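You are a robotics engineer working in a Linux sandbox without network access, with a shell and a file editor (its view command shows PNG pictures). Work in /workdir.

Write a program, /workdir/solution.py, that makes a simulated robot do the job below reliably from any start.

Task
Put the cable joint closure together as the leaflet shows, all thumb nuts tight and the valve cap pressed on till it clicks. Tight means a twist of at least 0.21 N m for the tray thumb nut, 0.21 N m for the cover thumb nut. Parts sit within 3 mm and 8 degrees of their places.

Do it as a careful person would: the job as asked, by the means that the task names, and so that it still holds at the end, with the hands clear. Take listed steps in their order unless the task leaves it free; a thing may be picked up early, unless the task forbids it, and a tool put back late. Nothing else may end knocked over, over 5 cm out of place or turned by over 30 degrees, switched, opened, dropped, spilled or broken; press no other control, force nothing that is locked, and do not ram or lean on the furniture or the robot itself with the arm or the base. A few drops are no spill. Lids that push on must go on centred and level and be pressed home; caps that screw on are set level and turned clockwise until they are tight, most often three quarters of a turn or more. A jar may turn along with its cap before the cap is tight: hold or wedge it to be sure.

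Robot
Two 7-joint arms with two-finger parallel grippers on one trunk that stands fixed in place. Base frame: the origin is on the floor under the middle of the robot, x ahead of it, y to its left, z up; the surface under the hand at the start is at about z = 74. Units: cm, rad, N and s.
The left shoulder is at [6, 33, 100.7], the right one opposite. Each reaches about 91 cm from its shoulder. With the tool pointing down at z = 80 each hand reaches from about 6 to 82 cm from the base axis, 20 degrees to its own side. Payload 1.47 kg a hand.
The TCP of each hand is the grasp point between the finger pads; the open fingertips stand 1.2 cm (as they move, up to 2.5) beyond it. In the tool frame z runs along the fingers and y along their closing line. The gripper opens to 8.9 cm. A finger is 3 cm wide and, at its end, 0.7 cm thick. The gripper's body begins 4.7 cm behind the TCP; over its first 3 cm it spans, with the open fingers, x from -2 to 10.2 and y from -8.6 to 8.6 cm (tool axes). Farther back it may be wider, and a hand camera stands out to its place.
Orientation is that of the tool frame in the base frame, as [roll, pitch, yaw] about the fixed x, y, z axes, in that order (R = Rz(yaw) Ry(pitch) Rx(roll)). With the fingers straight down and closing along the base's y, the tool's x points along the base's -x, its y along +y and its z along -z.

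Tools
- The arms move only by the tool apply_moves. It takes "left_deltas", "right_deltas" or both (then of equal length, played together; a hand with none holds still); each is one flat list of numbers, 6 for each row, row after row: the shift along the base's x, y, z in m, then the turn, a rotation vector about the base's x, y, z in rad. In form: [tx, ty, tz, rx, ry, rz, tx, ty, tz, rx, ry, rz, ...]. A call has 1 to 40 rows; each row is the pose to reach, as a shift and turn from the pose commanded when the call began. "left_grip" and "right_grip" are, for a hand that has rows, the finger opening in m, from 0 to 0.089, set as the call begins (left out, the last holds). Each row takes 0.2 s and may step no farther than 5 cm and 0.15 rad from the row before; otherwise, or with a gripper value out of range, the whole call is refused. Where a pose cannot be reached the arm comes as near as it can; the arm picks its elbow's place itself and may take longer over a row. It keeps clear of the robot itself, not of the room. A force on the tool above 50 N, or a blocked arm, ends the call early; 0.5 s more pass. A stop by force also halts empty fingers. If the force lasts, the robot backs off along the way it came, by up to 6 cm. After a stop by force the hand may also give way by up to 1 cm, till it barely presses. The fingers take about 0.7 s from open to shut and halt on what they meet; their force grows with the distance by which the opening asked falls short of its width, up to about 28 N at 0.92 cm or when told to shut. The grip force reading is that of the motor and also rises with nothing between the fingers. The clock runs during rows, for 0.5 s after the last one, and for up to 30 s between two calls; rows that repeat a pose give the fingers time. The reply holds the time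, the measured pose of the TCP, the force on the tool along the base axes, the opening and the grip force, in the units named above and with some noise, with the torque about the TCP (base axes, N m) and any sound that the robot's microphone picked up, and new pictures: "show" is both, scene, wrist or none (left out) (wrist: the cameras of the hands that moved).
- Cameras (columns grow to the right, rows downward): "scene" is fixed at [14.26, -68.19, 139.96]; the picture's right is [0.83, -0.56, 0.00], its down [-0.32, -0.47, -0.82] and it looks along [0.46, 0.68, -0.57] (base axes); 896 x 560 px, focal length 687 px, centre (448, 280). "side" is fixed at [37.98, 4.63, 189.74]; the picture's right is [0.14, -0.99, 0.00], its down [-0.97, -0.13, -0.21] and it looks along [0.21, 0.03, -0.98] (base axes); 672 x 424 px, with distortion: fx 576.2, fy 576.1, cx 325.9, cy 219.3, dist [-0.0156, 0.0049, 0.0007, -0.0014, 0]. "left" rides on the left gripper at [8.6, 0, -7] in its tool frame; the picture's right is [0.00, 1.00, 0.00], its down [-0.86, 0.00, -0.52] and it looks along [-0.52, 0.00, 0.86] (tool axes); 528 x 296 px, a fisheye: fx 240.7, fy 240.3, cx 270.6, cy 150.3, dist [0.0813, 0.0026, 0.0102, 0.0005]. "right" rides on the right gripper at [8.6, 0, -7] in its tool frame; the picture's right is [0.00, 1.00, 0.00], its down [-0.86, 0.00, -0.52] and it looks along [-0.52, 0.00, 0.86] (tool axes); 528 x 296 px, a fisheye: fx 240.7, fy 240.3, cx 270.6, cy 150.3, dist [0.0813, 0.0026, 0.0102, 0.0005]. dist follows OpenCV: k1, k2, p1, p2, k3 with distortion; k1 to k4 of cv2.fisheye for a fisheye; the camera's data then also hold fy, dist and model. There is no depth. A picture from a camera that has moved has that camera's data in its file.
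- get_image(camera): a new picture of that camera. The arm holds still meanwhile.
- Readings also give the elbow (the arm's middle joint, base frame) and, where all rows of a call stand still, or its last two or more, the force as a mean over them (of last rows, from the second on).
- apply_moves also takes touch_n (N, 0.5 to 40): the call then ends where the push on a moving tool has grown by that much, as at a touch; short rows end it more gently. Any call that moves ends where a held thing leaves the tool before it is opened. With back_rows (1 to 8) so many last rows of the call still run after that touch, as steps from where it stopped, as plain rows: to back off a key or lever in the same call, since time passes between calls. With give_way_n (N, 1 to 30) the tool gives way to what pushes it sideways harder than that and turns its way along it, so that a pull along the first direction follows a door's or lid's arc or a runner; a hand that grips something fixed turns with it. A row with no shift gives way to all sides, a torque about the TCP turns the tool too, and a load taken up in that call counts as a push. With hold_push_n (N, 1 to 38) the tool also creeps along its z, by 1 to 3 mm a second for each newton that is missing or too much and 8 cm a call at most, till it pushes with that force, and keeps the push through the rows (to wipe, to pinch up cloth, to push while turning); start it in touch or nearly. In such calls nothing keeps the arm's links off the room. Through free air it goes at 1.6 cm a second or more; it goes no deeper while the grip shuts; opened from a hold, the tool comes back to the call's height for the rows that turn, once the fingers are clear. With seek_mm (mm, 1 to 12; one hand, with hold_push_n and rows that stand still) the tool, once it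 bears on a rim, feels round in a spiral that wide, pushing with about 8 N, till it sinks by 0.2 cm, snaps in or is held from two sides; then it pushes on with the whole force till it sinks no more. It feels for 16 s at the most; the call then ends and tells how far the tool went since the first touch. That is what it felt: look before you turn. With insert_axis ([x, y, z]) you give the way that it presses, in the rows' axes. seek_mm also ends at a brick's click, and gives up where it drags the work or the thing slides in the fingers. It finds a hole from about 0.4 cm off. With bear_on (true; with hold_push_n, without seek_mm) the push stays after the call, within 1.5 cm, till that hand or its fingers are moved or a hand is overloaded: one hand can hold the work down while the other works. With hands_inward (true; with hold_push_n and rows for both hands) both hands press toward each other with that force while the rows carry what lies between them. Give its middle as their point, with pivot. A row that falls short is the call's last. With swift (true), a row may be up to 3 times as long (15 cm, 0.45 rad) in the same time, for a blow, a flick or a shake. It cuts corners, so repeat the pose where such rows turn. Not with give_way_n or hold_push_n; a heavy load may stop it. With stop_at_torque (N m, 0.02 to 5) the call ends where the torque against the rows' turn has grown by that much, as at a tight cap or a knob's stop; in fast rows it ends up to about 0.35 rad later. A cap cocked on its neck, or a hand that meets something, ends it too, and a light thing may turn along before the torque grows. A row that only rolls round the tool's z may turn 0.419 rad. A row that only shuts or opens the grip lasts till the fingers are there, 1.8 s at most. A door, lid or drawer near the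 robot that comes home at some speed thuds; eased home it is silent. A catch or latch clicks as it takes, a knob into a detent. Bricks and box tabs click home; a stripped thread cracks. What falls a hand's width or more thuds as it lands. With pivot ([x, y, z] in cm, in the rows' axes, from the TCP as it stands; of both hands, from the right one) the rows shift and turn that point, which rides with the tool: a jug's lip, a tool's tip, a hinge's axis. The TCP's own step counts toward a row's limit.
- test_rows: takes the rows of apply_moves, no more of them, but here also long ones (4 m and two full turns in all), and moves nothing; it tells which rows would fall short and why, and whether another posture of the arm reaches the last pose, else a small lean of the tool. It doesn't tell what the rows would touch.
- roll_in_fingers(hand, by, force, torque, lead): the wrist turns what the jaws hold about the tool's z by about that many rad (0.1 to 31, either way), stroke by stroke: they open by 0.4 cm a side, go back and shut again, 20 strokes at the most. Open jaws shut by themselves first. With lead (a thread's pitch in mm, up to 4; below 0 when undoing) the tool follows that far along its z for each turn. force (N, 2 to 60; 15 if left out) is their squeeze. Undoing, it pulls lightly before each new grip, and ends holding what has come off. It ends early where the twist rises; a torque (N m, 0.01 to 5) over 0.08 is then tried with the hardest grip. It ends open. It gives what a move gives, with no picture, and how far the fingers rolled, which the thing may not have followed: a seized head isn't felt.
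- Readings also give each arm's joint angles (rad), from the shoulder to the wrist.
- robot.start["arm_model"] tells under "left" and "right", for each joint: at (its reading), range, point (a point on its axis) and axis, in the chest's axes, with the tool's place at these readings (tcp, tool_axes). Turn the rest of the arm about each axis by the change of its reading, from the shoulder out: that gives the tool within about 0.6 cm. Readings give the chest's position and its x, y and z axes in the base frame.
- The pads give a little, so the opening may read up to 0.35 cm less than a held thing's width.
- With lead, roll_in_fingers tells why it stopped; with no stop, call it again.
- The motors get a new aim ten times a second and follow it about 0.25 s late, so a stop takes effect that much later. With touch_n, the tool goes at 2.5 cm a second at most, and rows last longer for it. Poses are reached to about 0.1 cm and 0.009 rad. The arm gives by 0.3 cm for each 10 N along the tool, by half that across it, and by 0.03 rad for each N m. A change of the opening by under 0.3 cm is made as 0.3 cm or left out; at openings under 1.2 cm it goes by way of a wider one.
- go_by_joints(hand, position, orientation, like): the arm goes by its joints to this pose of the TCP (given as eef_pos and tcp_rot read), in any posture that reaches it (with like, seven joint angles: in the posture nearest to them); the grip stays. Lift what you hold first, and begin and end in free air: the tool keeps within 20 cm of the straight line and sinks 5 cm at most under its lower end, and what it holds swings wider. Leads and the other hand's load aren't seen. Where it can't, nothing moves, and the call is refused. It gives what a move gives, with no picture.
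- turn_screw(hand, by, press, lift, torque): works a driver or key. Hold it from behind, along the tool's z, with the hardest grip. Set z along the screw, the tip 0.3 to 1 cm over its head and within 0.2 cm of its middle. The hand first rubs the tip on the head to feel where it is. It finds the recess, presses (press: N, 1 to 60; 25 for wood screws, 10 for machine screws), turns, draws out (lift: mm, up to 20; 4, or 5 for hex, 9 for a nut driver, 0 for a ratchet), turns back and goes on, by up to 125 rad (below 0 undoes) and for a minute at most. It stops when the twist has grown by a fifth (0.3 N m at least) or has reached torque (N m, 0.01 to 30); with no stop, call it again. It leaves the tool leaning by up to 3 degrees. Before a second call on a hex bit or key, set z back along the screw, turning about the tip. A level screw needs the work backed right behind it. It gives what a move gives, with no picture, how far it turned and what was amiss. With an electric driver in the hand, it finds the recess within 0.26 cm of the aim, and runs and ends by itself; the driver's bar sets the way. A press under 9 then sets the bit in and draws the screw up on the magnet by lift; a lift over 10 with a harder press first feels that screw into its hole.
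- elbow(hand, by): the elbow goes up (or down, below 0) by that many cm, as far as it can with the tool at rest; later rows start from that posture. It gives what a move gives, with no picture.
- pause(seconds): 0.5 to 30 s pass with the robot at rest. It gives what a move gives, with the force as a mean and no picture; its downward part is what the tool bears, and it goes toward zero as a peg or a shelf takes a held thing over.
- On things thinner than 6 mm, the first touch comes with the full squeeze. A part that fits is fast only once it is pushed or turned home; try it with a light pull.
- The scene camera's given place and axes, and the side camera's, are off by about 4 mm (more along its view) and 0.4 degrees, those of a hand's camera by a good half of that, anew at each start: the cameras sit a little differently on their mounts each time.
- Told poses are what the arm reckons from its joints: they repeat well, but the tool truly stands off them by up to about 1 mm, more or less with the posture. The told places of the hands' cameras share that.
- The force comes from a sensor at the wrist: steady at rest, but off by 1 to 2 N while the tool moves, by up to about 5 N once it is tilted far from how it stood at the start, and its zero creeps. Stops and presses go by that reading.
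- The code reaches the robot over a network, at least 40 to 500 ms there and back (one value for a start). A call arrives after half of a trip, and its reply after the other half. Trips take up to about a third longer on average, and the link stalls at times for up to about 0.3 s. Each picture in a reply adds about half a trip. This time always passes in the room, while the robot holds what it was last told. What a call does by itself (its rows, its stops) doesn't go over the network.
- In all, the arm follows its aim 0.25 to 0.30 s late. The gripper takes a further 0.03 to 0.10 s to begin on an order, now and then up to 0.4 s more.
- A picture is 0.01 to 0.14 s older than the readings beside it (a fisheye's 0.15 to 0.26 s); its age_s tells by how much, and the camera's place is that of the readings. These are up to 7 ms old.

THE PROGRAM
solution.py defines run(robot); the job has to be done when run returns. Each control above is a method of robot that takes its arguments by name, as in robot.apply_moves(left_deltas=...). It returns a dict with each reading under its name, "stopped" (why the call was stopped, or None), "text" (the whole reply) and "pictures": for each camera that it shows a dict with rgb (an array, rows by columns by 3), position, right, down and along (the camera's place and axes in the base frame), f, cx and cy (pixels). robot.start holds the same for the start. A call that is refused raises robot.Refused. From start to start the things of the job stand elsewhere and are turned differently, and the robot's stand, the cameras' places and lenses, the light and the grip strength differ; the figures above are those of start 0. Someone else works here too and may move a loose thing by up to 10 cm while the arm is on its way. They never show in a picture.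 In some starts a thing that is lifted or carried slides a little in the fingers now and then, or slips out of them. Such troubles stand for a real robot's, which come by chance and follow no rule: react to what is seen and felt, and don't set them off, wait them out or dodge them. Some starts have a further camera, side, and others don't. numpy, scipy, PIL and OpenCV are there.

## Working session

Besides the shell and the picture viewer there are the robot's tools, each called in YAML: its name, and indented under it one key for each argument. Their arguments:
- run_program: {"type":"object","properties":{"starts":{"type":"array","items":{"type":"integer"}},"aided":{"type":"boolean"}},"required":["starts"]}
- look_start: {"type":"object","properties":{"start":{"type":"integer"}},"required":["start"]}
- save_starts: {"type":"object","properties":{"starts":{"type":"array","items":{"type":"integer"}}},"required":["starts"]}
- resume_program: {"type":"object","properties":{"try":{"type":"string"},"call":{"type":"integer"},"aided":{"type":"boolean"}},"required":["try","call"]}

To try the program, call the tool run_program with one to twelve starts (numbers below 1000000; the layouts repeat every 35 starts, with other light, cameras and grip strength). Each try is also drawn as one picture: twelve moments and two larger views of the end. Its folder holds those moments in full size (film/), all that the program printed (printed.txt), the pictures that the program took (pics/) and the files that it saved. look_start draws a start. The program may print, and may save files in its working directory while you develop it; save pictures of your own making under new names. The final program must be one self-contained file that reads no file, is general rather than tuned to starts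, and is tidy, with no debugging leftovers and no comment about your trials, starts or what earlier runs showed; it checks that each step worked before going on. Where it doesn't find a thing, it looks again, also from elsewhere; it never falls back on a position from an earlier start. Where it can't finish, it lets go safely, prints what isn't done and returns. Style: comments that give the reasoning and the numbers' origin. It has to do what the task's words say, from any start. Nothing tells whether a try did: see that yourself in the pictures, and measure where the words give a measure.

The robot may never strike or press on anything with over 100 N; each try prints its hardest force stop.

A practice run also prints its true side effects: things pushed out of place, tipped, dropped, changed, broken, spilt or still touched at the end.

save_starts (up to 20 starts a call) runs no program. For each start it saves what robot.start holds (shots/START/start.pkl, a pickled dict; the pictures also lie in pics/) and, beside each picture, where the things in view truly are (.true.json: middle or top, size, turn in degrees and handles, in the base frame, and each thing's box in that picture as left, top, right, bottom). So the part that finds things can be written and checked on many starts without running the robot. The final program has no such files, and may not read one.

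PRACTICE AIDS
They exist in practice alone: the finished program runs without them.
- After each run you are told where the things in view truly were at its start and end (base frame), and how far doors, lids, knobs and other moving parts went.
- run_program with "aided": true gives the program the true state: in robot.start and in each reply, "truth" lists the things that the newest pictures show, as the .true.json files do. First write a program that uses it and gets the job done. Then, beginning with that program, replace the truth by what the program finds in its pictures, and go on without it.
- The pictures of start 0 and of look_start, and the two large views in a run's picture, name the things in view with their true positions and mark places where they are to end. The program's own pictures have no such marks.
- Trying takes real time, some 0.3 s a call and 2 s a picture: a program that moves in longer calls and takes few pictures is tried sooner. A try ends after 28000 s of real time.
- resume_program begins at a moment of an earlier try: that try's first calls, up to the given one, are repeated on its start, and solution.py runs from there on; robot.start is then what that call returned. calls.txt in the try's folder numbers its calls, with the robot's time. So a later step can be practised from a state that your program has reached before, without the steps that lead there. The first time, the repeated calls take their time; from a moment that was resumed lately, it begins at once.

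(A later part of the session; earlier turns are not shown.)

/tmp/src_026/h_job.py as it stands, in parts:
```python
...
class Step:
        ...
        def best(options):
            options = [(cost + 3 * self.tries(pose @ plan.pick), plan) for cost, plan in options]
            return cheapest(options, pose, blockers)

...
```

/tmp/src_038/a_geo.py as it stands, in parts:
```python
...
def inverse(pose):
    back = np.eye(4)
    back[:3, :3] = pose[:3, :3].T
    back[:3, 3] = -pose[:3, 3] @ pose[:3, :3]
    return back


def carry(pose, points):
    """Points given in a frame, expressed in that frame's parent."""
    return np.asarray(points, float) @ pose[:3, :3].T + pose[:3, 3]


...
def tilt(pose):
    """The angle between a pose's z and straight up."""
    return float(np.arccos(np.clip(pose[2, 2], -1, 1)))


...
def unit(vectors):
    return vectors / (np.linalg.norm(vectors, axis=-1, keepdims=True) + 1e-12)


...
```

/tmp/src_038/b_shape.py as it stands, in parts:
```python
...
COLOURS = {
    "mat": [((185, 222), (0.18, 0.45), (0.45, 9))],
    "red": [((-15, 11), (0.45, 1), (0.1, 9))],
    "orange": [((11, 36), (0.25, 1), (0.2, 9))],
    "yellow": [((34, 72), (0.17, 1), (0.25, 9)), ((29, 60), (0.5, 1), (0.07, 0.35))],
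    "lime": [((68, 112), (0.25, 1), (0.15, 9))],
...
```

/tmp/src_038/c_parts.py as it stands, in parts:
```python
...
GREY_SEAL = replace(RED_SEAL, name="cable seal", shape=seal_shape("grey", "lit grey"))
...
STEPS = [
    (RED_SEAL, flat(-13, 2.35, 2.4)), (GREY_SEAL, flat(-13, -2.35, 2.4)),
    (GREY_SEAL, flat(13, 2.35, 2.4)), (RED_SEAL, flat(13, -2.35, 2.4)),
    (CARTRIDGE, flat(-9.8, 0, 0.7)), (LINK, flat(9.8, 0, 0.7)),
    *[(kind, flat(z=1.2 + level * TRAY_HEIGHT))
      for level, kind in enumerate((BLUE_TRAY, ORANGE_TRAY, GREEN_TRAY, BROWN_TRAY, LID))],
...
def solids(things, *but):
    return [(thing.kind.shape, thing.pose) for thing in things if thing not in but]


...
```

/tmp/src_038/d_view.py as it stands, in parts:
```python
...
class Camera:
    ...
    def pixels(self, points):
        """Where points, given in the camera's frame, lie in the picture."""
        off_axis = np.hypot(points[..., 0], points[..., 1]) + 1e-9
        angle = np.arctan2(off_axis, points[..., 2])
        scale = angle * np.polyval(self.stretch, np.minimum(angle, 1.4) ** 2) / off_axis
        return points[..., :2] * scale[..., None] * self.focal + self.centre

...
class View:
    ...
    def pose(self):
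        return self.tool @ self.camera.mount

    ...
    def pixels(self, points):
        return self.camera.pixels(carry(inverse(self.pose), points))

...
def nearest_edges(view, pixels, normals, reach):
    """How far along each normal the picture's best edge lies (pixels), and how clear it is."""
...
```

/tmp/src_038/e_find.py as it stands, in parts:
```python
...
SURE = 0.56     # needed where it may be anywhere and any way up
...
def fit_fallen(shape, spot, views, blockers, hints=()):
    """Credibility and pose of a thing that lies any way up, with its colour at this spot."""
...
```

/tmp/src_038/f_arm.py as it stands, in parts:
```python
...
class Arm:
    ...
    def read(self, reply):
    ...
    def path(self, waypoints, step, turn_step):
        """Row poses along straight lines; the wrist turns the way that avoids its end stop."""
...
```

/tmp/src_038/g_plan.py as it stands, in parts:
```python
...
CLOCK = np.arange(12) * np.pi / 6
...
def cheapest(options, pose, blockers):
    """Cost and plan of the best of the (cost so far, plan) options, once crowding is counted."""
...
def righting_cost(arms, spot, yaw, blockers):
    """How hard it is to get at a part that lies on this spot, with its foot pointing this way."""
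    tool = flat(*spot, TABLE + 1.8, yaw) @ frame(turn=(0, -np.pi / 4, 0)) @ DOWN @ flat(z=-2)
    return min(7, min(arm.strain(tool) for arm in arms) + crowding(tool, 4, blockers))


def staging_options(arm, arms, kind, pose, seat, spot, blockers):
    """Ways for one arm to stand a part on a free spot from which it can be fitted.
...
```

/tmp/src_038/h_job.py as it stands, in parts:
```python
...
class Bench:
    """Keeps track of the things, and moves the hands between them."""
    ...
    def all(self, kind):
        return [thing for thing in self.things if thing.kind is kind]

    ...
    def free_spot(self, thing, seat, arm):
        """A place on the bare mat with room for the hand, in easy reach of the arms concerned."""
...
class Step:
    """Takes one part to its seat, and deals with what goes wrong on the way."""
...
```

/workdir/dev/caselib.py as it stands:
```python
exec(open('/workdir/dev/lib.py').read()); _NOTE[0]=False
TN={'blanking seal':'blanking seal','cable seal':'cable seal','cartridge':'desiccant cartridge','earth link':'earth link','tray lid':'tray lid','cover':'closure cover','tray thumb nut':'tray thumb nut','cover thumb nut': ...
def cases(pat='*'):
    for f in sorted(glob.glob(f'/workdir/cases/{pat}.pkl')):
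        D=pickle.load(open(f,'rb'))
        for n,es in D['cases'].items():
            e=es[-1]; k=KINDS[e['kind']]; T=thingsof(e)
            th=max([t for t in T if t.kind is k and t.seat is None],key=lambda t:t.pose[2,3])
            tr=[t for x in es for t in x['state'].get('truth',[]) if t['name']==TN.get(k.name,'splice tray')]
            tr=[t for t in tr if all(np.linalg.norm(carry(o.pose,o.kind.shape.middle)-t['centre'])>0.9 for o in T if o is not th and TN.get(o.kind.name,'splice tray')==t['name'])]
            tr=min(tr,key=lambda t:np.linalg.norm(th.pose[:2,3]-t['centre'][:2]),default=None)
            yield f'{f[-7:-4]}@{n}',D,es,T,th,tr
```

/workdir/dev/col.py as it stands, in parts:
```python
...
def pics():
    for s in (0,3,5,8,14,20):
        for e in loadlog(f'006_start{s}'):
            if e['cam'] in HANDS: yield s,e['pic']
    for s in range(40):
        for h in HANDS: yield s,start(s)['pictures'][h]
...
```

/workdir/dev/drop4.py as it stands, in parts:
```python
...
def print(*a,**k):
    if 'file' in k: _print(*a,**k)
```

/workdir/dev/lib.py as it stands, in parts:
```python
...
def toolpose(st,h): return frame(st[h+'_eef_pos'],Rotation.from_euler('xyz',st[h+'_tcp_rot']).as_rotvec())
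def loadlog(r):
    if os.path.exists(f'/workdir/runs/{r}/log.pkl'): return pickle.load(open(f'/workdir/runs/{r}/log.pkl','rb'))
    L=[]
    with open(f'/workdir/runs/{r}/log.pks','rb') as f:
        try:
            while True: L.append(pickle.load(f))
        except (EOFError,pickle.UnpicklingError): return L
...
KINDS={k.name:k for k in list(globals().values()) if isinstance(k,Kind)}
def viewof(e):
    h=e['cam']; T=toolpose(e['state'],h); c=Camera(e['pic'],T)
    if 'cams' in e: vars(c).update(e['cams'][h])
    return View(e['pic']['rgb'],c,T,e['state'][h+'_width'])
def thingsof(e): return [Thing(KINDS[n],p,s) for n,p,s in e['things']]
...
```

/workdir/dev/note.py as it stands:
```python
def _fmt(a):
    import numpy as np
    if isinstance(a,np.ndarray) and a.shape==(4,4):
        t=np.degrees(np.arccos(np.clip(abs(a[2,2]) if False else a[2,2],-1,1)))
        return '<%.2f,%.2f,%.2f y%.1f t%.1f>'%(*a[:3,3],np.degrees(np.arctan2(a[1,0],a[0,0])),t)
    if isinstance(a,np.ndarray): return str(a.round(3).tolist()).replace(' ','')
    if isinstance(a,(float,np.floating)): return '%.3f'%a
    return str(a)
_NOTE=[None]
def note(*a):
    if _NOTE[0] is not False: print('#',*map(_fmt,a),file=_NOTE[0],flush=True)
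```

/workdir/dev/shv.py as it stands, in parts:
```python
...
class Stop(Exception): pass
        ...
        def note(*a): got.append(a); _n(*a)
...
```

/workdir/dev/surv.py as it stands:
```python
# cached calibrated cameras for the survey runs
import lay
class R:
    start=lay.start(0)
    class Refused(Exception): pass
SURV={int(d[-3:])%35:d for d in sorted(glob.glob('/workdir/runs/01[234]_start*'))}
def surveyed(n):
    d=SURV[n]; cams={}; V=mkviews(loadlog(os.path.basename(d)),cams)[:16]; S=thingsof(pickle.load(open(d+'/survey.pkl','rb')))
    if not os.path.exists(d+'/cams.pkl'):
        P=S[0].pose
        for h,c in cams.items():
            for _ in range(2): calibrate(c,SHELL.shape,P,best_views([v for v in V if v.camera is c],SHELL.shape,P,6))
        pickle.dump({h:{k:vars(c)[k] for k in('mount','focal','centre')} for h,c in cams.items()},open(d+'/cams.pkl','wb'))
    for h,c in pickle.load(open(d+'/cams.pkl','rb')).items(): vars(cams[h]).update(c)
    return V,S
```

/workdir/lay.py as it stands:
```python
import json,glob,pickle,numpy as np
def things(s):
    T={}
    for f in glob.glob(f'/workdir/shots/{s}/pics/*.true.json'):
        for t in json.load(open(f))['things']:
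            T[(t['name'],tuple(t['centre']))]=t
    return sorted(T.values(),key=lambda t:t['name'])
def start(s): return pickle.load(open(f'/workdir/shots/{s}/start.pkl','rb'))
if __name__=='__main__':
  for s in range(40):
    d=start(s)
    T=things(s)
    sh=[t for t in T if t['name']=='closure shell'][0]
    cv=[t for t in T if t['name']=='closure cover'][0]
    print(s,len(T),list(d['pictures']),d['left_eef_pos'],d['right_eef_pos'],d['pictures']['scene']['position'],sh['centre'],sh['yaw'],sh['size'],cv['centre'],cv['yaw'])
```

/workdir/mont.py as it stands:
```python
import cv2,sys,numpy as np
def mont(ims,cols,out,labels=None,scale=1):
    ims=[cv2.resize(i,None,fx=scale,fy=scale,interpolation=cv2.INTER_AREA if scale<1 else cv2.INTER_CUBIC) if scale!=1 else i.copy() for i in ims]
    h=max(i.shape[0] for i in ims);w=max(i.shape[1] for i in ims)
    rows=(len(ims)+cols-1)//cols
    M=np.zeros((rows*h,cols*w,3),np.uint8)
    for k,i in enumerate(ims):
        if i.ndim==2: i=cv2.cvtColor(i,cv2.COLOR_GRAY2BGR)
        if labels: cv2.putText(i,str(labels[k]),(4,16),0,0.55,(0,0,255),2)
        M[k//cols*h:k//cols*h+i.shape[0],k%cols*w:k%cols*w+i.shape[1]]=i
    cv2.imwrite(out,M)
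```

```bash
cd /workdir && python3 dev/rel.py '038*421' 150 430 | cut -c1-150| head -50; echo; python3 dev/rel.py '038*427' 200 430 | grep -v "load\|gripped\|touch" | cut -c1-150 | head -50
```

```text
154 -3.4,-25.1,2.7 [0.2,0.0,0.3] 1.97 
# gripped -0.030 [0.096,0.029,0.001]
# load
157 -2.7,-25.7,3.1 [0.1,0.5,1.3] 1.97  stopped in row 28 (left hand): touch
# found again seal <-1.9,-26.0,1.6 y60 t90>
# PLAN seal right False 0.700 <-1.9,-26.0,1.6 y60 t90> <-4.3,-24.6,3.2 y150 t150> <-0.7,-23.7,2.8 y-149 t120> 2.000 <-2.1,-24.5,0.0 y120 t0>
168 -4.3,-24.6,3.3 [0.8,0.3,0.0] 1.97 
# gripped -0.030 [0.059,-0.021,0.002]
# load 0.500
171 -0.7,-23.6,2.7 [0.6,-0.5,1.4] 1.97  stopped in row 29 (right hand): touch
# found again seal <-2.2,-24.4,0.0 y-60 t0>
# PLAN seal left True 0.700 <-2.2,-24.4,0.0 y-60 t0> <-2.2,-24.4,4.0 y29 t180> <-13.0,2.3,6.4 y90 t180> 2.000 <-13.0,2.3,2.4 y0 t0>
181 -2.4,-24.5,4.0 [0.0,0.1,0.7] 1.97 
# gripped -0.030 [-0.023,0.003,-0.025]
# load 0.300
185 -13.0,2.3,6.4 [0.0,-0.2,0.3] 1.97  stopped in row 10 (left hand): touch
# seated seal 0.812 [0.031,0.01,0.027] [-0.001,0.002,-0.003]
# SETBACK RESULT ok Step seal
# PLAN seal right True 0.700 <11.4,14.4,0.0 y41 t0> <11.4,14.4,4.0 y131 t180> <-13.0,-2.4,6.4 y90 t179> 2.000 <-13.0,-2.4,2.4 y0 t0>
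193 11.5,14.4,4.0 [0.4,0.3,0.8] 2.03 
# gripped 0.030 [-0.006,-0.039,0.009]
# load 0.700
# SETBACK DROP seal
198 -1.1,3.5,15.0 [0.7,0.3,0.3] 0.0 
# SETBACK seal it slipped out of the fingers
253 -19.4,37.7,33.4 [0.2,0.3,0.0] 8.84  left hand out of reach, approached as far as the arm can: row 21 (row
254 -19.4,38.2,30.2 [0.2,0.1,0.2] 8.84  left hand out of reach, approached as far as the arm can: row 13 (row
255 -19.3,37.6,33.5 [0.4,0.0,0.1] 8.84  left hand out of reach, approached as far as the arm can: row 13 (row
# SETBACK seal it is nowhere to be seen
320 -19.3,37.7,33.4 [0.0,0.0,0.1] 8.84  left hand out of reach, approached as far as the arm can: row 22 (row
321 -19.3,38.3,29.3 [0.0,0.0,0.5] 8.84  left hand out of reach, approached as far as the arm can: row 13 (row
323 -19.3,37.5,33.4 [0.3,0.5,0.3] 8.84  left hand out of reach, approached as far as the arm can: row 13 (row
326 -19.7,37.2,32.8 [0.1,0.2,0.4] 8.84  left hand out of reach, approached as far as the arm can: row 23 (row
# SETBACK seal the left arm fell short
385 -19.2,37.7,33.4 [0.1,0.4,0.2] 8.84  left hand out of reach, approached as far as the arm can: row 22 (row
386 -19.2,38.1,30.4 [0.1,0.1,0.3] 8.84  left hand out of reach, approached as far as the arm can: row 13 (row
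387 -19.3,37.5,33.4 [0.0,0.5,0.4] 8.84  left hand out of reach, approached as far as the arm can: row 13 (row
# found again seal <-20.2,39.2,3.9 y89 t154>
# SETBACK seal no hand can get at it
389 -19.6,37.6,33.5 [0.3,0.6,0.2] 8.84  left hand out of reach, approached as far as the arm can: row 20 (row
391 -19.5,38.2,30.6 [0.4,0.5,0.4] 8.84  left hand out of reach, approached as far as the arm can: row 13 (row
392 -19.5,37.6,33.6 [0.2,0.6,0.0] 8.84  left hand out of reach, approached as far as the arm can: row 12 (row
402 -22.7,39.0,27.1 [0.2,0.4,0.0] 8.84  left hand out of reach, approached as far as the arm can: row 22 (row
405 -23.4,38.3,27.0 [-0.1,-0.2,0.4] 8.84  left hand out of reach, approached as far as the arm can: row 22 (row
# SETBACK seal the left arm fell short
406 -19.6,37.7,33.5 [0.2,0.1,0.0] 8.84  left hand out of reach, approached as far as the arm can: row 7 (row 
407 -19.7,38.1,30.5 [0.5,0.6,0.0] 8.84  left hand out of reach, approached as far as the arm can: row 13 (row
408 -19.3,37.5,33.7 [0.6,0.6,0.1] 8.84  left hand out of reach, approached as far as the arm can: row 13 (row
414 -19.1,37.8,33.5 [0.4,0.1,0.2] 8.84  left hand out of reach, approached as far as the arm can: row 13 (row
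417 -19.1,37.9,33.2 [0.5,0.1,0.0] 8.84  left hand out of reach, approached as far as the arm can: row 26 (row

# found again seal <-5.1,-17.0,0.0 y84 t0>
# PLAN seal right True 0.700 <-5.1,-17.0,0.0 y84 t0> <-5.1,-17.0,4.0 y174 t180> <-13.0,-2.4,6.4 y90 t179> 2.000 <-13.0,-2.4,2.4 y0 t0>
209 -5.1,-17.0,4.0 [0.3,-0.7,0.6] 2.04 
211 -10.7,-6.7,15.0 [0.0,-0.4,0.8] 0.0  stopped in row 6 (right hand): the held thing left the tool
# SETBACK seal it slipped out of the fingers
# found again seal <-7.0,-12.7,0.0 y-120 t0>
# PLAN seal right True 0.700 <-7.0,-12.7,0.0 y-120 t0> <-7.0,-12.7,4.0 y149 t180> <-13.0,-2.4,6.4 y90 t179> 2.000 <-13.0,-2.4,2.4 y-180 t0>
226 -7.0,-12.7,4.0 [0.8,-0.9,1.0] 2.04 
# push seal [0.173,0.053,2.048]
# seated seal 0.751 [-0.034,0.019,-0.098] [0.001,0.002,0.007]
# SETBACK RESULT ok Step seal
# PLAN seal right True 0.700 <-15.1,-17.2,0.0 y29 t0> <-15.1,-17.2,4.0 y119 t180> <13.0,2.3,6.5 y90 t179> 2.000 <13.0,2.3,2.5 y0 t0>
239 -15.1,-17.2,4.0 [0.6,-0.6,1.0] 2.04 
# SETBACK DROP seal
244 8.4,-2.6,15.0 [0.6,-0.4,0.5] 0.0 
# SETBACK seal it slipped out of the fingers
# found again seal <5.0,-1.5,1.9 y-133 t88>
# PLAN seal right False 0.700 <5.0,-1.5,1.9 y-133 t88> <5.0,-2.9,3.6 y88 t178> <-6.6,-17.4,2.6 y24 t180> 3.150 <-5.3,-16.8,1.0 y-160 t90>
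259 4.9,-2.7,3.5 [0.9,-0.5,0.8] 3.36 
# found again seal <-6.3,-19.1,1.0 y169 t90>
# PLAN seal left False 0.700 <-6.3,-19.1,1.0 y169 t90> <-7.3,-17.0,2.6 y-64 t180> <-9.1,-19.2,2.6 y24 t180> 3.150 <-6.9,-18.2,1.0 y-97 t90>
273 -7.4,-16.9,2.5 [-0.2,0.6,0.0] 3.19 
# found again seal <-6.8,-18.2,1.0 y-59 t90>
# PLAN seal right False 0.700 <-6.8,-18.2,1.0 y-59 t90> <-9.0,-19.2,2.6 y-155 t180> <-9.1,-19.2,2.6 y-155 t180> 3.150 <-6.9,-18.2,1.0 y21 t90>
286 -8.9,-19.1,2.6 [0.6,-0.1,0.4] 3.19 
# found again seal <-7.0,-18.2,1.0 y-17 t90>
# PLAN seal right False 0.700 <-7.0,-18.2,1.0 y-17 t90> <-9.2,-19.2,2.6 y-155 t180> <-9.1,-19.2,2.6 y-155 t180> 3.150 <-6.9,-18.2,1.0 y29 t90>
298 -9.1,-19.2,2.5 [0.4,-0.1,0.9] 3.19 
# found again seal <-6.9,-18.2,1.0 y-45 t90>
# PLAN seal right False 0.700 <-6.9,-18.2,1.0 y-45 t90> <-9.1,-19.2,2.6 y-155 t180> <-9.1,-19.2,2.6 y-155 t180> 3.150 <-6.9,-18.2,1.0 y5 t90>
310 -9.1,-19.2,2.5 [0.5,0.0,0.9] 3.19 
# found again seal <-6.9,-18.2,1.0 y-24 t90>
# PLAN seal right False 0.700 <-6.9,-18.2,1.0 y-24 t90> <-9.1,-19.2,2.6 y-155 t180> <-9.1,-19.2,2.6 y-155 t180> 3.150 <-6.9,-18.2,1.0 y-25 t90>
322 -9.1,-19.1,2.6 [0.6,0.4,0.7] 3.19 
# found again seal <-6.9,-18.2,1.0 y-51 t90>
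# PLAN seal right False 0.700 <-6.9,-18.2,1.0 y-51 t90> <-9.1,-19.2,2.6 y-155 t180> <-9.1,-19.2,2.6 y-155 t180> 3.150 <-6.9,-18.2,1.0 y-149 t90>
334 -9.0,-19.2,2.5 [0.8,-0.1,0.5] 3.19 
# found again seal <-6.9,-18.2,1.0 y-37 t90>
# PLAN seal right False 0.700 <-6.9,-18.2,1.0 y-37 t90> <-9.1,-19.2,2.6 y-155 t180> <-9.1,-19.2,2.6 y-155 t180> 3.150 <-6.9,-18.2,1.0 y-153 t90>
346 -9.1,-19.2,2.5 [0.5,0.1,0.7] 3.19 
# found again seal <-6.9,-18.2,1.0 y-88 t90>
# PLAN seal right False 0.700 <-6.9,-18.2,1.0 y-88 t90> <-9.1,-19.2,2.6 y-155 t180> <-9.1,-19.2,2.6 y-155 t180> 3.150 <-6.9,-18.2,1.0 y23 t90>
358 -9.1,-19.2,2.5 [0.5,-0.2,0.9] 3.19 
# found again seal <-7.0,-18.2,1.0 y-65 t90>
# PLAN seal right False 0.700 <-7.0,-18.2,1.0 y-65 t90> <-9.2,-19.2,2.6 y-155 t180> <-9.1,-19.2,2.6 y-155 t180> 3.150 <-6.9,-18.2,1.0 y-4 t90>
370 -9.1,-19.2,2.5 [0.6,-0.2,1.0] 3.19 
# found again seal <-10.1,-19.6,1.0 y-149 t90>
# PLAN seal left False 0.700 <-10.1,-19.6,1.0 y-149 t90> <-7.6,-18.5,3.0 y24 t150> <-11.7,-18.3,2.8 y-35 t120> 3.150 <-10.0,-19.4,0.0 y-35 t0>
383 -7.7,-18.5,3.1 [-0.2,0.0,0.3] 3.19 
# found again seal <-9.9,-19.5,3.4 y-35 t180>
```

```bash
cd /workdir && cat show.py | head -30; awk '/^198 t=/,/^240 t=/' runs/038_start421/trace.txt | grep "^#\|pic" | tr '\n' ' ' | sed 's/ *pic \([0-9]*\) [a-z]*/ p\1/g; s/# /\n/g' | cut -c1-120 | head -50; python3 show.py '038*421:203' '038*421:206' '038*421:207' '038*421:208'
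```

```text
# show.py RUN:CALL ... : the first picture at or after that call, with the step's part drawn in
exec(open('/workdir/dev/lib.py').read())
ims=[]
for a in sys.argv[1:]:
    r,c=a.split(':')
    with open(glob.glob(f'/workdir/runs/{r}')[0]+'/log.pks','rb') as f:
        while (e:=pickle.load(f))['call']<int(c): pass
    v=viewof(e); S=thingsof(e); k=KINDS[e.get('kind','tray thumb nut')]; t=min([t for t in S if t.kind is k and t.seat is None],key=lambda t:gap(t.pose,v.tool))
    P=v.tool@inverse(e['grasp']) if e.get('holding') else t.pose
    im=overlay(v,[(k.shape,P)],1,solids(S,t)); cv2.putText(im,a[-8:],(4,14),0,.5,(0,0,255)); ims.append(im)
ims+=[ims[0]*0]*(len(ims)%2)
cv2.imwrite('/tmp/o.png',np.vstack([np.hstack(ims[i:i+2]) for i in range(0,len(ims),2)]))

SETBACK cable seal it slipped out of the fingers p113 p114 p115 
close 0.408 <57.97,-4.06,79.16 y0.3 t60.4> 
   cand lit grey 0.408 <57.97,-4.06,79.16 y0.3 t60.4> 3.000 p116 p117 p118 p119 
   cand lit grey 0.659 <78.97,-10.89,79.04 y-35.9 t99.4> 3.000 
   cand lit grey 0.599 <42.47,-17.69,78.30 y-177.1 t173.1> 3.000 
   cand lit grey 0.580 <79.44,-14.50,77.80 y145.7 t36.0> 3.000 
   cand lit grey 0.513 <53.28,-0.97,74.00 y60.7 t0.0> 3.000 
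   cand lit grey 0.509 <53.48,0.94,75.89 y-46.6 t34.7> 3.000 
   cand lit grey 0.454 <53.75,-0.59,77.54 y-49.7 t23.5> 3.000 
   cand lit grey 0.452 <52.69,-1.01,76.90 y-50.7 t78.1> 3.000 p120 p121 p122 
close 0.440 <80.51,-12.12,79.08 y8.2 t80.6> 
   cand lit grey 0.440 <80.51,-12.12,79.08 y8.2 t80.6> 3.000 p123 p124 p125 
close 0.397 <41.85,-19.18,76.16 y175.0 t144.0> 
   cand lit grey 0.397 <41.85,-19.18,76.16 y175.0 t144.0> 3.000 p126 p127 p128 
close 0.488 <80.55,-15.70,78.79 y173.8 t160.2> 
   cand lit grey 0.488 <80.55,-15.70,78.79 y173.8 t160.2> 3.000 p129 p130 p131 
close 0.443 <55.39,-0.08,75.72 y-62.3 t28.5> 
   cand lit grey 0.443 <55.39,-0.08,75.72 y-62.3 t28.5> 3.000 p132 p133 p134 p135 p136 p137 p138 p139 p140 p141 p142 p14
```

View /tmp/o.png

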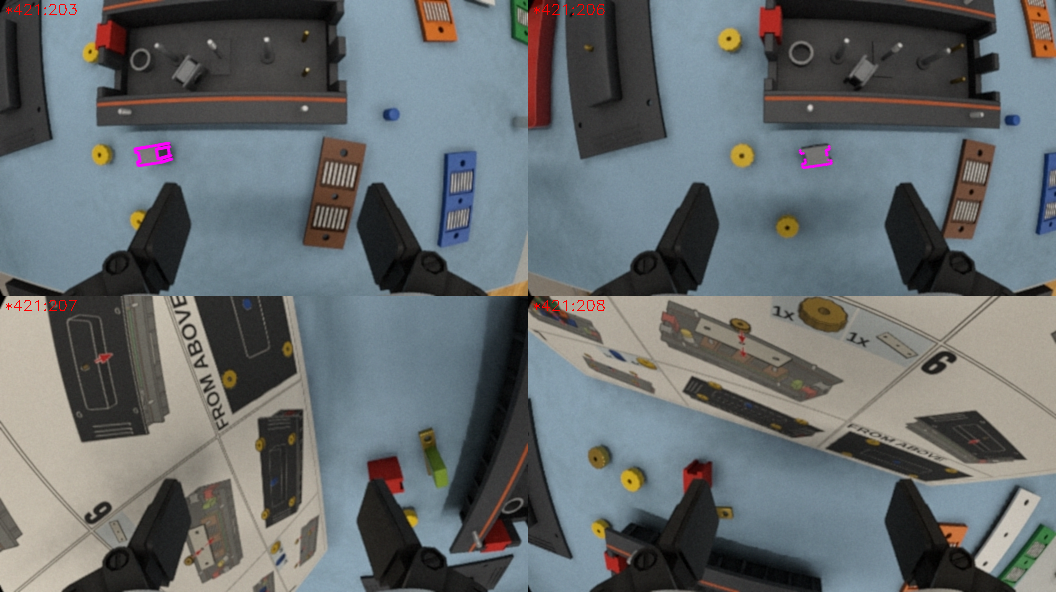

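```bash
cd /workdir && cat > dev/gcases.py <<'E'
# gather every close look (find_at) of runs, with the truth, into small files
exec(open('/workdir/dev/caselib.py').read())
import re
os.makedirs('/workdir/gc',exist_ok=True)
for d in sorted(glob.glob('/workdir/runs/'+sys.argv[1])):
    r=os.path.basename(d); L=loadlog(r); pics=[]; since=0; out=[]
    for l in open(d+'/trace.txt'):
        if m:=re.match(r'(\d+) t=',l): n=int(m[1])
        if l.startswith('    pic'): pics.append(int(l.split()[1]))
        if l.startswith('# close'):
            es=[L[i] for i in pics[-3:]]; e=es[-1]; k=KINDS[e['kind']]; T=thingsof(e); tool=toolpose(e['state'],e['cam'])
            tr=[t for x in es for t in x['state'].get('truth',[]) if t['name']==TN.get(k.name,'splice tray')]
            tr=[t for t in tr if np.hypot(*(tool[:2,3]-t['centre'][:2]))<3 and all(np.linalg.norm(carry(o.pose,o.kind.shape.middle)-t['centre'])>0.9 for o in T if o.seat is not None and o.kind is k)]
            if tr:
                c=carry(inverse(T[0].pose),tr[0]['centre']); inside=abs(c[0])<13 and abs(c[1])<5
                if not any(np.linalg.norm(c-o)<0.3 for o in out[-2:]):
                    pickle.dump((es,tr[0]),open(f'/workdir/gc/{r[-3:]}_{n:03d}_{k.name[:5]}_{"in" if inside else "out"}.pkl','wb'))
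                    if inside: print(r,n,k.name,c.round(1),l.strip()[2:])
                out.append(c)
E
python3 dev/gcases.py '038*' | grep cable; ls gc | wc -l;  python3 -c "
import pickle,glob
print(pickle.load(open(sorted(glob.glob('/workdir/gc/421*cable_in*'))[0],'rb'))[1])"
```

```text
038_start421 221 cable seal [-3.1 -2.3  2.5] close 0.443 <55.39,-0.08,75.72 y-62.3 t28.5>
038_start422 143 cable seal [-9.5 -0.1  4. ] close 0.673 <54.20,5.15,78.04 y-90.5 t89.5>
038_start422 210 cable seal [7.5 2.5 1.8] close 0.452 <62.07,-13.60,81.10 y178.6 t82.0>
038_start423 130 cable seal [-1.7  2.4  2. ] close 0.722 <57.20,8.93,76.25 y-131.0 t88.4>
038_start423 182 cable seal [7.5 2.4 2.6] close 0.484 <59.24,-1.96,76.62 y131.6 t33.7>
038_start423 203 cable seal [8.5 1.6 2.4] close 0.595 <57.54,-2.15,74.99 y89.2 t11.6>
038_start424 82 cable seal [-3.2  2.4  2.5] close 0.376 <58.23,9.08,77.29 y59.6 t23.1>
038_start424 148 cable seal [1.  1.3 2.9] close 0.530 <57.16,5.73,81.31 y-130.6 t165.9>
038_start425 77 cable seal [-4.   1.9  2.5] close 0.677 <58.84,18.09,74.77 y53.1 t0.4>
038_start425 101 cable seal [ 3.8 -1.7  2.5] close 0.446 <57.41,9.41,79.54 y-115.4 t132.6>
038_start427 176 cable seal [-7.1 -3.7  2.4] close 0.762 <50.64,-6.68,76.37 y4.2 t89.5>
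038_start427 255 cable seal [ 4.9 -3.1  1.8] close 0.740 <53.70,-16.84,75.93 y141.9 t88.9>
038_start428 82 cable seal [-6.2  3.1  2.5] close 0.412 <59.32,19.23,78.98 y176.9 t71.0>
038_start428 130 cable seal [2.2 0.7 2.6] close 0.447 <57.63,9.75,78.30 y-100.8 t157.2>
038_start431 67 cable seal [-10.2  -0.7   4. ] close 0.699 <60.22,1.11,76.47 y47.0 t1.6>
038_start431 110 cable seal [10.7  0.7  2.4] close 0.520 <61.75,-20.13,74.85 y62.1 t9.2>
038_start431 189 cable seal [11.4 -0.1  2.4] close 0.418 <61.41,-19.92,78.47 y-86.8 t171.5>
038_start432 69 cable seal [-5.3 -2.8  2.5] close 0.686 <53.13,1.30,74.80 y-99.7 t1.5>
038_start432 103 cable seal [11.6 -2.1  4.5] close 0.772 <53.86,-14.79,77.01 y134.6 t23.0>
102
{'name': 'cable seal', 'centre': [53.7, -0.8, 76.5], 'size': [2.0, 3.2, 3.3], 'yaw': -126.0, 'tilt': 180, 'foot_top_z': [74.8, 78.1]}
```

```bash
cd /workdir && cat > /tmp/t9.py <<'E'
exec(open('/workdir/dev/caselib.py').read())
rows=[]
for f in sorted(glob.glob('/workdir/gc/*cable_in*')):
    if not any(k in f for k in ('421_221','422_210','423_182','424_082','425_101','428_082','428_130','431_110')): continue
    es,tr=pickle.load(open(f,'rb')); row=[]
    for e in es:
        v=viewof(e); c=v.pixels(np.array(tr['centre'],float)); c=(float(c[0]),float(c[1]))
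        im=np.clip(v.rgb*1.5,0,255).astype(np.uint8)[...,::-1]
        val=cv2.applyColorMap(np.clip(v.hsv[...,2]*255,0,255).astype(np.uint8),cv2.COLORMAP_TURBO); m=v.masks[list(COLOURS).index('lit grey')]; val[m]=val[m]//2+127
        row+=[cv2.resize(cv2.getRectSubPix(np.ascontiguousarray(x),(130,130),c),(170,170)) for x in (im,val)]
    rows.append(np.hstack(row)); cv2.putText(rows[-1],f[-20:-13],(2,12),0,.45,(0,0,255))
cv2.imwrite('/tmp/o.png',np.vstack(rows))
E
python3 /tmp/t9.py; sed -n 167,179p src/b_shape.py
```

```text
    def patches(self, eye):
        """An even spread of surface points that the eye sees, their colours, and points beside."""
        margin = 0.3 + 0.1 * self.radius
        across = np.linalg.svd((self.middle - eye)[None])[2][1:]
        steps = np.linspace(-1, 1, 21) * (self.radius + margin)
        plane = self.middle + grid(steps, steps) @ across
        entries = self._entries(eye, plane, 0.0)
        inside = np.isfinite(entries).any(0)
        beside = np.isfinite(self.entry(eye, plane, margin)) & ~inside
        surface = eye + (plane[inside] - eye) * entries.min(0)[inside, None]
        return surface, self.colours[entries.argmin(0)[inside]], plane[beside]

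    def box_distance(self, points):
```

View /tmp/o.png

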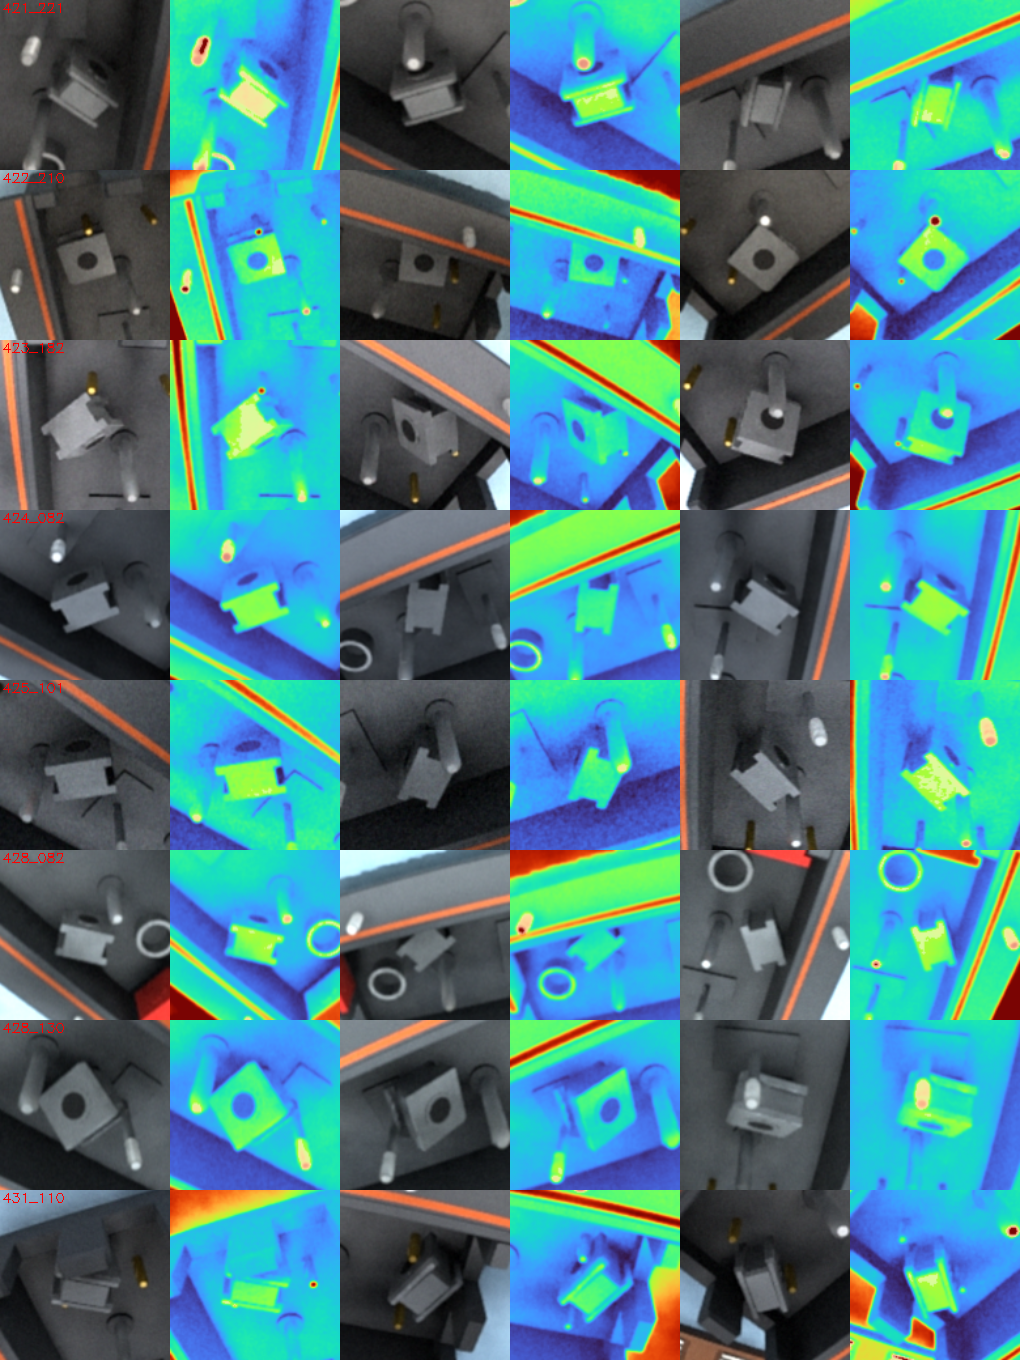

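```bash
cd /workdir && cat > /tmp/t10.py <<'E'
exec(open('/workdir/dev/lib.py').read())
exec(open('/workdir/dev/surv.py').read())
if not os.path.exists('/tmp/e427.pkl'):
    e=[x for x in loadlog('038_start427') if x['call']>=295][0]; pickle.dump(e,open('/tmp/e427.pkl','wb'))
e=pickle.load(open('/tmp/e427.pkl','rb'))
b=Bench(R); b.things=thingsof(e); b.clutter=e['clutter'].astype(float)
st=Step(b,*STEPS[2]); t=st.thing=[t for t in b.all(st.kind) if t.seat is None][0]; note(t.pose); B=solids(b.things,t)
for arm in b.arms:
    spot=b.free_spot(t,st.target,arm); note(arm.hand,spot)
    O=list(staging_options(arm,b.arms,st.kind,t.pose,st.target,spot,B))
    for name,f in(('up',lambda p:tilt(p.goal)<.1),('side',lambda p:1<tilt(p.goal)<2)):
        o=[x for x in O if f(x[1])]; c,p=cheapest(o,t.pose,B); note(name,len(o),min([x[0] for x in o]+[99]),c,p and t.pose@p.pick,p and p.goal@p.grasp, p and p.goal[:3,2])
    note([round(float(righting_cost(b.arms,spot,y,B)),1) for y in CLOCK])
E
python3 /tmp/t10.py; python3 dev/rel.py '038*427' 370 430 | cut -c1-160 | grep -v "load\|gripped"
```

```text
# <36.02,-6.42,75.00 y-102.2 t90.0>
# left [36.0,-6.5]
# up 0 99 inf None None None
# side 3024 8.910 8.910 <34.83,-4.34,76.58 y-60.1 t180.0> <34.80,-4.42,76.58 y-60.0 t180.0> [-0.5,0.866,0.0]
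# [7.0, 7.0, 2.3, 7.0, 2.7, 3.3, 3.7, 3.4, 3.2, 2.4, 2.0, 7.0]
# right [36.0,-6.5]
# up 216 4.373 8.857 <34.86,-3.35,77.01 y-60.1 t118.1> <36.09,-4.45,77.30 y90.0 t150.0> [0.0,0.0,1.0]
# side 2556 8.764 8.764 <34.83,-4.34,76.58 y119.9 t180.0> <34.80,-4.42,76.58 y120.0 t180.0> [-0.5,0.866,-0.0]
# [7.0, 7.0, 2.3, 7.0, 2.7, 3.3, 3.7, 3.4, 3.2, 2.4, 2.0, 7.0]
370 -9.1,-19.2,2.5 [0.6,-0.2,1.0] 3.19 
373 -9.1,-19.2,2.6 [0.5,0.0,1.7] 3.19  stopped in row 29 (right hand): touch
# found again seal <-10.1,-19.6,1.0 y-149 t90>
# PLAN seal left False 0.700 <-10.1,-19.6,1.0 y-149 t90> <-7.6,-18.5,3.0 y24 t150> <-11.7,-18.3,2.8 y-35 t120> 3.150 <-10.0,-19.4,0.0 y-35 t0>
383 -7.7,-18.5,3.1 [-0.2,0.0,0.3] 3.19 
386 -11.7,-18.3,2.7 [-0.1,0.3,0.9] 3.19  stopped in row 29 (left hand): touch
# found again seal <-9.9,-19.5,3.4 y-35 t180>
# PLAN seal left False 0.700 <-9.9,-19.5,3.4 y-35 t180> <-10.9,-18.8,3.0 y144 t150> <-9.7,-19.7,2.6 y-35 t120> 3.150 <-10.0,-19.4,1.4 y137 t90>
397 -11.0,-18.8,3.0 [0.0,0.1,-0.1] 3.25 
400 -9.7,-19.6,2.5 [-0.2,0.7,0.5] 3.19  stopped in row 29 (left hand): touch
# found again seal <-7.3,-21.4,1.0 y-27 t90>
# PLAN seal left False 0.700 <-7.3,-21.4,1.0 y-27 t90> <-9.9,-19.4,2.7 y-36 t120> <-7.0,-18.9,3.3 y24 t150> 3.150 <-8.5,-19.6,0.0 y-155 t0>
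412 -9.9,-19.4,2.7 [0.1,0.6,-0.2] 3.19 
415 -7.1,-18.9,3.3 [-0.1,0.2,0.1] 3.19  stopped in row 28 (left hand): touch
# SETBACK RESULT FAILED seal the seal would not go to its place
# END 1561.600 2821.479
```

```bash
cd /workdir && sed -n 45,137p src/b_shape.py; cat > /tmp/t11.py <<'E'
exec(open('/workdir/dev/caselib.py').read())
sh=GREY_SEAL.shape; ims=[]
for f in sorted(glob.glob('/workdir/gc/*cable_out*'))[:10]:
    es,tr=pickle.load(open(f,'rb')); V=[viewof(e) for e in es]; B=solids([t for t in thingsof(es[-1]) if t.kind is not GREY_SEAL])
    s,P=fit_fallen(sh,np.array(tr['centre'],float),V,B); best=[]
    for z in np.arange(1.3,2.1,0.04):
        for r in np.arange(0.5,0.9,0.03):
            tot=[]
            for v in V:
                eye=v.eye(P); sd=np.sign(eye[0])
                if abs(eye[0])/np.linalg.norm(eye)<0.4: continue
                a=np.linspace(0,6.2,30); pts=np.c_[np.full(30,sd*1.0),r*np.cos(a),z+r*np.sin(a)]; px=v.pixels(carry(P,pts)); n=unit(px-px.mean(0))
                o,c=nearest_edges(v,px,n,3); tot.append((c*np.exp(-.5*o**2)).mean())
            best.append((np.mean(tot),z,r))
    print(f[-22:],round(s,2),tr['tilt'],round(np.degrees(tilt(P))),np.round(max(best),2))
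E
python3 /tmp/t11.py
```

```text
    def radius(self):
        return np.linalg.norm(self.high - self.low) / 2

    @property
    def is_round(self):
        """Round parts look the same at any yaw, all others after half a turn."""
        return not len(self.boxes)

    @property
    def is_plate(self):
        """Whether it is a tray or the lid, which are 14 cm long."""
        return 6 < self.high[0] < 8

    @property
    def colours(self):
        return np.array(self.box_colours + self.rod_colours)

    @property
    def heart(self):
        """The middle of what has the main colour, if that is one solid; else of the whole."""
        middles = np.vstack([self.boxes.mean(1), np.c_[self.rods[:, :2], self.rods[:, 3:].mean(1)]])
        own = middles[self.colours == list(COLOURS).index(self.colour)]
        return own[0] if len(own) == 1 else self.middle

    def _edge(self, points, tangents):
        self.points = np.vstack([self.points, points])
        self.tangents = np.vstack([self.tangents, np.broadcast_to(tangents, points.shape)])

    def _solid(self, low, high, colour):
        self.low, self.high = np.minimum(self.low, low), np.maximum(self.high, high)
        return list(COLOURS).index(colour or self.colour)

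    def line(self, a, b):
        a, b = np.array(a, float), np.array(b, float)
        count = max(2, int(np.linalg.norm(b - a) / self.spacing))
        self._edge(a + (b - a) * (np.arange(count)[:, None] + 0.5) / count, unit(b - a))

    def loop(self, corners, z):
        for a, b in zip(corners, corners[1:] + corners[:1]):
            self.line((*a, z), (*b, z))

    def circle(self, x, y, z, radius):
        count = max(10, int(2 * np.pi * radius / self.spacing))
        angle = np.arange(count) * 2 * np.pi / count
        cos, sin = np.cos(angle), np.sin(angle)
        self._edge(np.c_[cos, sin, 0 * cos] * radius + (x, y, z), np.c_[-sin, cos, 0 * cos])

    def prism(self, corners, low, high):
        self.loop(corners, low)
        self.loop(corners, high)
        for corner in corners:
            self.line((*corner, low), (*corner, high))

    def block(self, xs, ys, zs, colour=None):
        """A solid box whose edges are not used."""
        corners = np.sort(np.array([xs, ys, zs], float).T, axis=0)
        self.boxes = np.vstack([self.boxes, [corners]])
        self.box_colours.append(self._solid(*corners, colour))

    def box(self, xs, ys, zs, colour=None):
        self.block(xs, ys, zs, colour)
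        self.prism(rectangle(xs, ys), *zs)

    def rod(self, x, y, radius, low, high, colour=None):
        """A solid cylinder whose rims are not used."""
        self.rods = np.vstack([self.rods, (x, y, radius, low, high)])
        self.rod_colours.append(
            self._solid((x - radius, y - radius, low), (x + radius, y + radius, high), colour))

    def cylinder(self, x, y, radius, low, high, colour=None):
        self.rod(x, y, radius, low, high, colour)
        self.circle(x, y, low, radius)
        self.circle(x, y, high, radius)

    def face(self, z):
        """Start the marks, which lie on the end face at this height and show only from its side."""
        self.marks = Shape(self.spacing)
        self.marks.block(both(9), both(9), (z, self.middle[2]))
        return self.marks

    def edges(self, eye):
        """Edge points and directions, with the outlines that the cylinders show to this eye."""
        points, tangents = [self.points], [self.tangents]
        for x, y, radius, low, high in self.rods:
            away = np.hypot(eye[0] - x, eye[1] - y)
            if away <= radius:
                continue
            count = max(2, int((high - low) / self.spacing))
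            z = low + (high - low) * (np.arange(count) + 0.5) / count
            for side in (-1, 1):
                angle = np.arctan2(eye[1] - y, eye[0] - x) + side * np.arccos(radius / away)
                points.append(grid([x + radius * np.cos(angle)], [y + radius * np.sin(angle)], z))
                tangents.append(np.tile((0.0, 0.0, 1.0), (count, 1)))
/422_157_cable_out.pkl 0.71 90 90 [0.7  1.74 0.68]
/422_173_cable_out.pkl 0.75 90 90 [0.75 1.78 0.68]
/422_186_cable_out.pkl 0.72 0 0 [0.91 1.54 0.68]
/422_327_cable_out.pkl 0.71 90 90 [0.57 1.7  0.65]
/422_345_cable_out.pkl 0.73 0 0 [0.84 1.46 0.68]
/423_146_cable_out.pkl 0.74 90 90 [0.57 1.74 0.65]
/423_158_cable_out.pkl 0.7 0 0 [0.79 1.62 0.68]
/424_136_cable_out.pkl 0.77 0 0 [0.72 1.54 0.68]
/427_190_cable_out.pkl 0.79 90 90 [0.64 1.74 0.65]
/427_205_cable_out.pkl 0.76 0 0 [0.77 1.58 0.68]
```

```bash
cd /workdir && cat > dev/gtest.py <<'E'
exec(open('/workdir/dev/caselib.py').read())
rng=np.random.default_rng(0); ok=n=0
for f in sorted(glob.glob('/workdir/gc/'+sys.argv[1]))[int(sys.argv[2])::2]:
    es,tr=pickle.load(open(f,'rb')); V=[viewof(e) for e in es]; k=KINDS[es[-1]['kind']]; sh=k.shape; c=np.array(tr['centre'],float); T=thingsof(es[-1])
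    B=solids([t for t in T if t.kind is not k or t.seat is not None]); out=[]
    for rep in range(2):
        s,P=fit_fallen(sh,c+rng.normal(0,.45,3)+(0,0,.4),V,B); err=np.linalg.norm(carry(P,sh.middle)-c); dt=np.degrees(tilt(P))-tr['tilt']
        good=s>SURE and err<.35; ok+=good; n+=1
        out.append('%.2f e%.1f dt%d %s'%(s,err,dt,'' if good else 'WRONG' if s>SURE else 'miss'))
    print(os.path.basename(f)[:13],tr['tilt'],*out,sep=' | ')
print('ok',ok,n)
E
cat > gt.sh <<'E'
#!/bin/bash
export OMP_NUM_THREADS=1
python3 dev/gtest.py "$1" 0 > /tmp/g0.txt 2>&1 & python3 dev/gtest.py "$1" 1 > /tmp/g1.txt 2>&1; wait; sort /tmp/g0.txt /tmp/g1.txt
E
chmod +x gt.sh; time ./gt.sh '*cable_in*'
```

```text
421_221_cable | 180 | 0.41 e2.4 dt-45 miss | 0.42 e1.8 dt-166 miss
422_143_cable | 90 | 0.51 e1.2 dt30 miss | 0.50 e0.9 dt-30 miss
422_210_cable | 90 | 0.75 e0.1 dt4  | 0.35 e3.1 dt-62 miss
423_130_cable | 90 | 0.44 e0.4 dt-85 miss | 0.41 e0.7 dt-19 miss
423_182_cable | 32 | 0.46 e0.6 dt50 miss | 0.49 e0.2 dt-10 miss
423_203_cable | 0 | 0.51 e0.4 dt18 miss | 0.52 e0.5 dt21 miss
424_082_cable | 0 | 0.40 e1.3 dt95 miss | 0.43 e1.5 dt13 miss
424_148_cable | 0 | 0.49 e2.2 dt171 miss | 0.45 e2.3 dt7 miss
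425_077_cable | 0 | 0.40 e2.0 dt35 miss | 0.42 e2.1 dt60 miss
425_101_cable | 0 | 0.43 e2.4 dt42 miss | 0.45 e2.2 dt35 miss
427_176_cable | 90 | 0.71 e0.1 dt4  | 0.48 e1.3 dt-69 miss
427_255_cable | 90 | 0.54 e0.7 dt-20 miss | 0.40 e2.0 dt-85 miss
428_082_cable | 0 | 0.31 e3.1 dt15 miss | 0.49 e2.6 dt87 miss
428_130_cable | 90 | 0.33 e2.4 dt-86 miss | 0.48 e1.0 dt47 miss
431_067_cable | 0 | 0.70 e0.1 dt1  | 0.58 e0.7 dt18 WRONG
431_110_cable | 180 | 0.45 e0.4 dt-14 miss | 0.50 e0.2 dt-1 miss
431_189_cable | 180 | 0.40 e0.9 dt-95 miss | 0.39 e0.8 dt-27 miss
432_069_cable | 0 | 0.42 e2.2 dt64 miss | 0.48 e1.8 dt62 miss
432_103_cable | 24 | 0.77 e0.1 dt0  | 0.77 e0.1 dt0 
ok 0 18
ok 5 20
real	1m53.757s
user	3m36.225s
sys	0m2.021s
```

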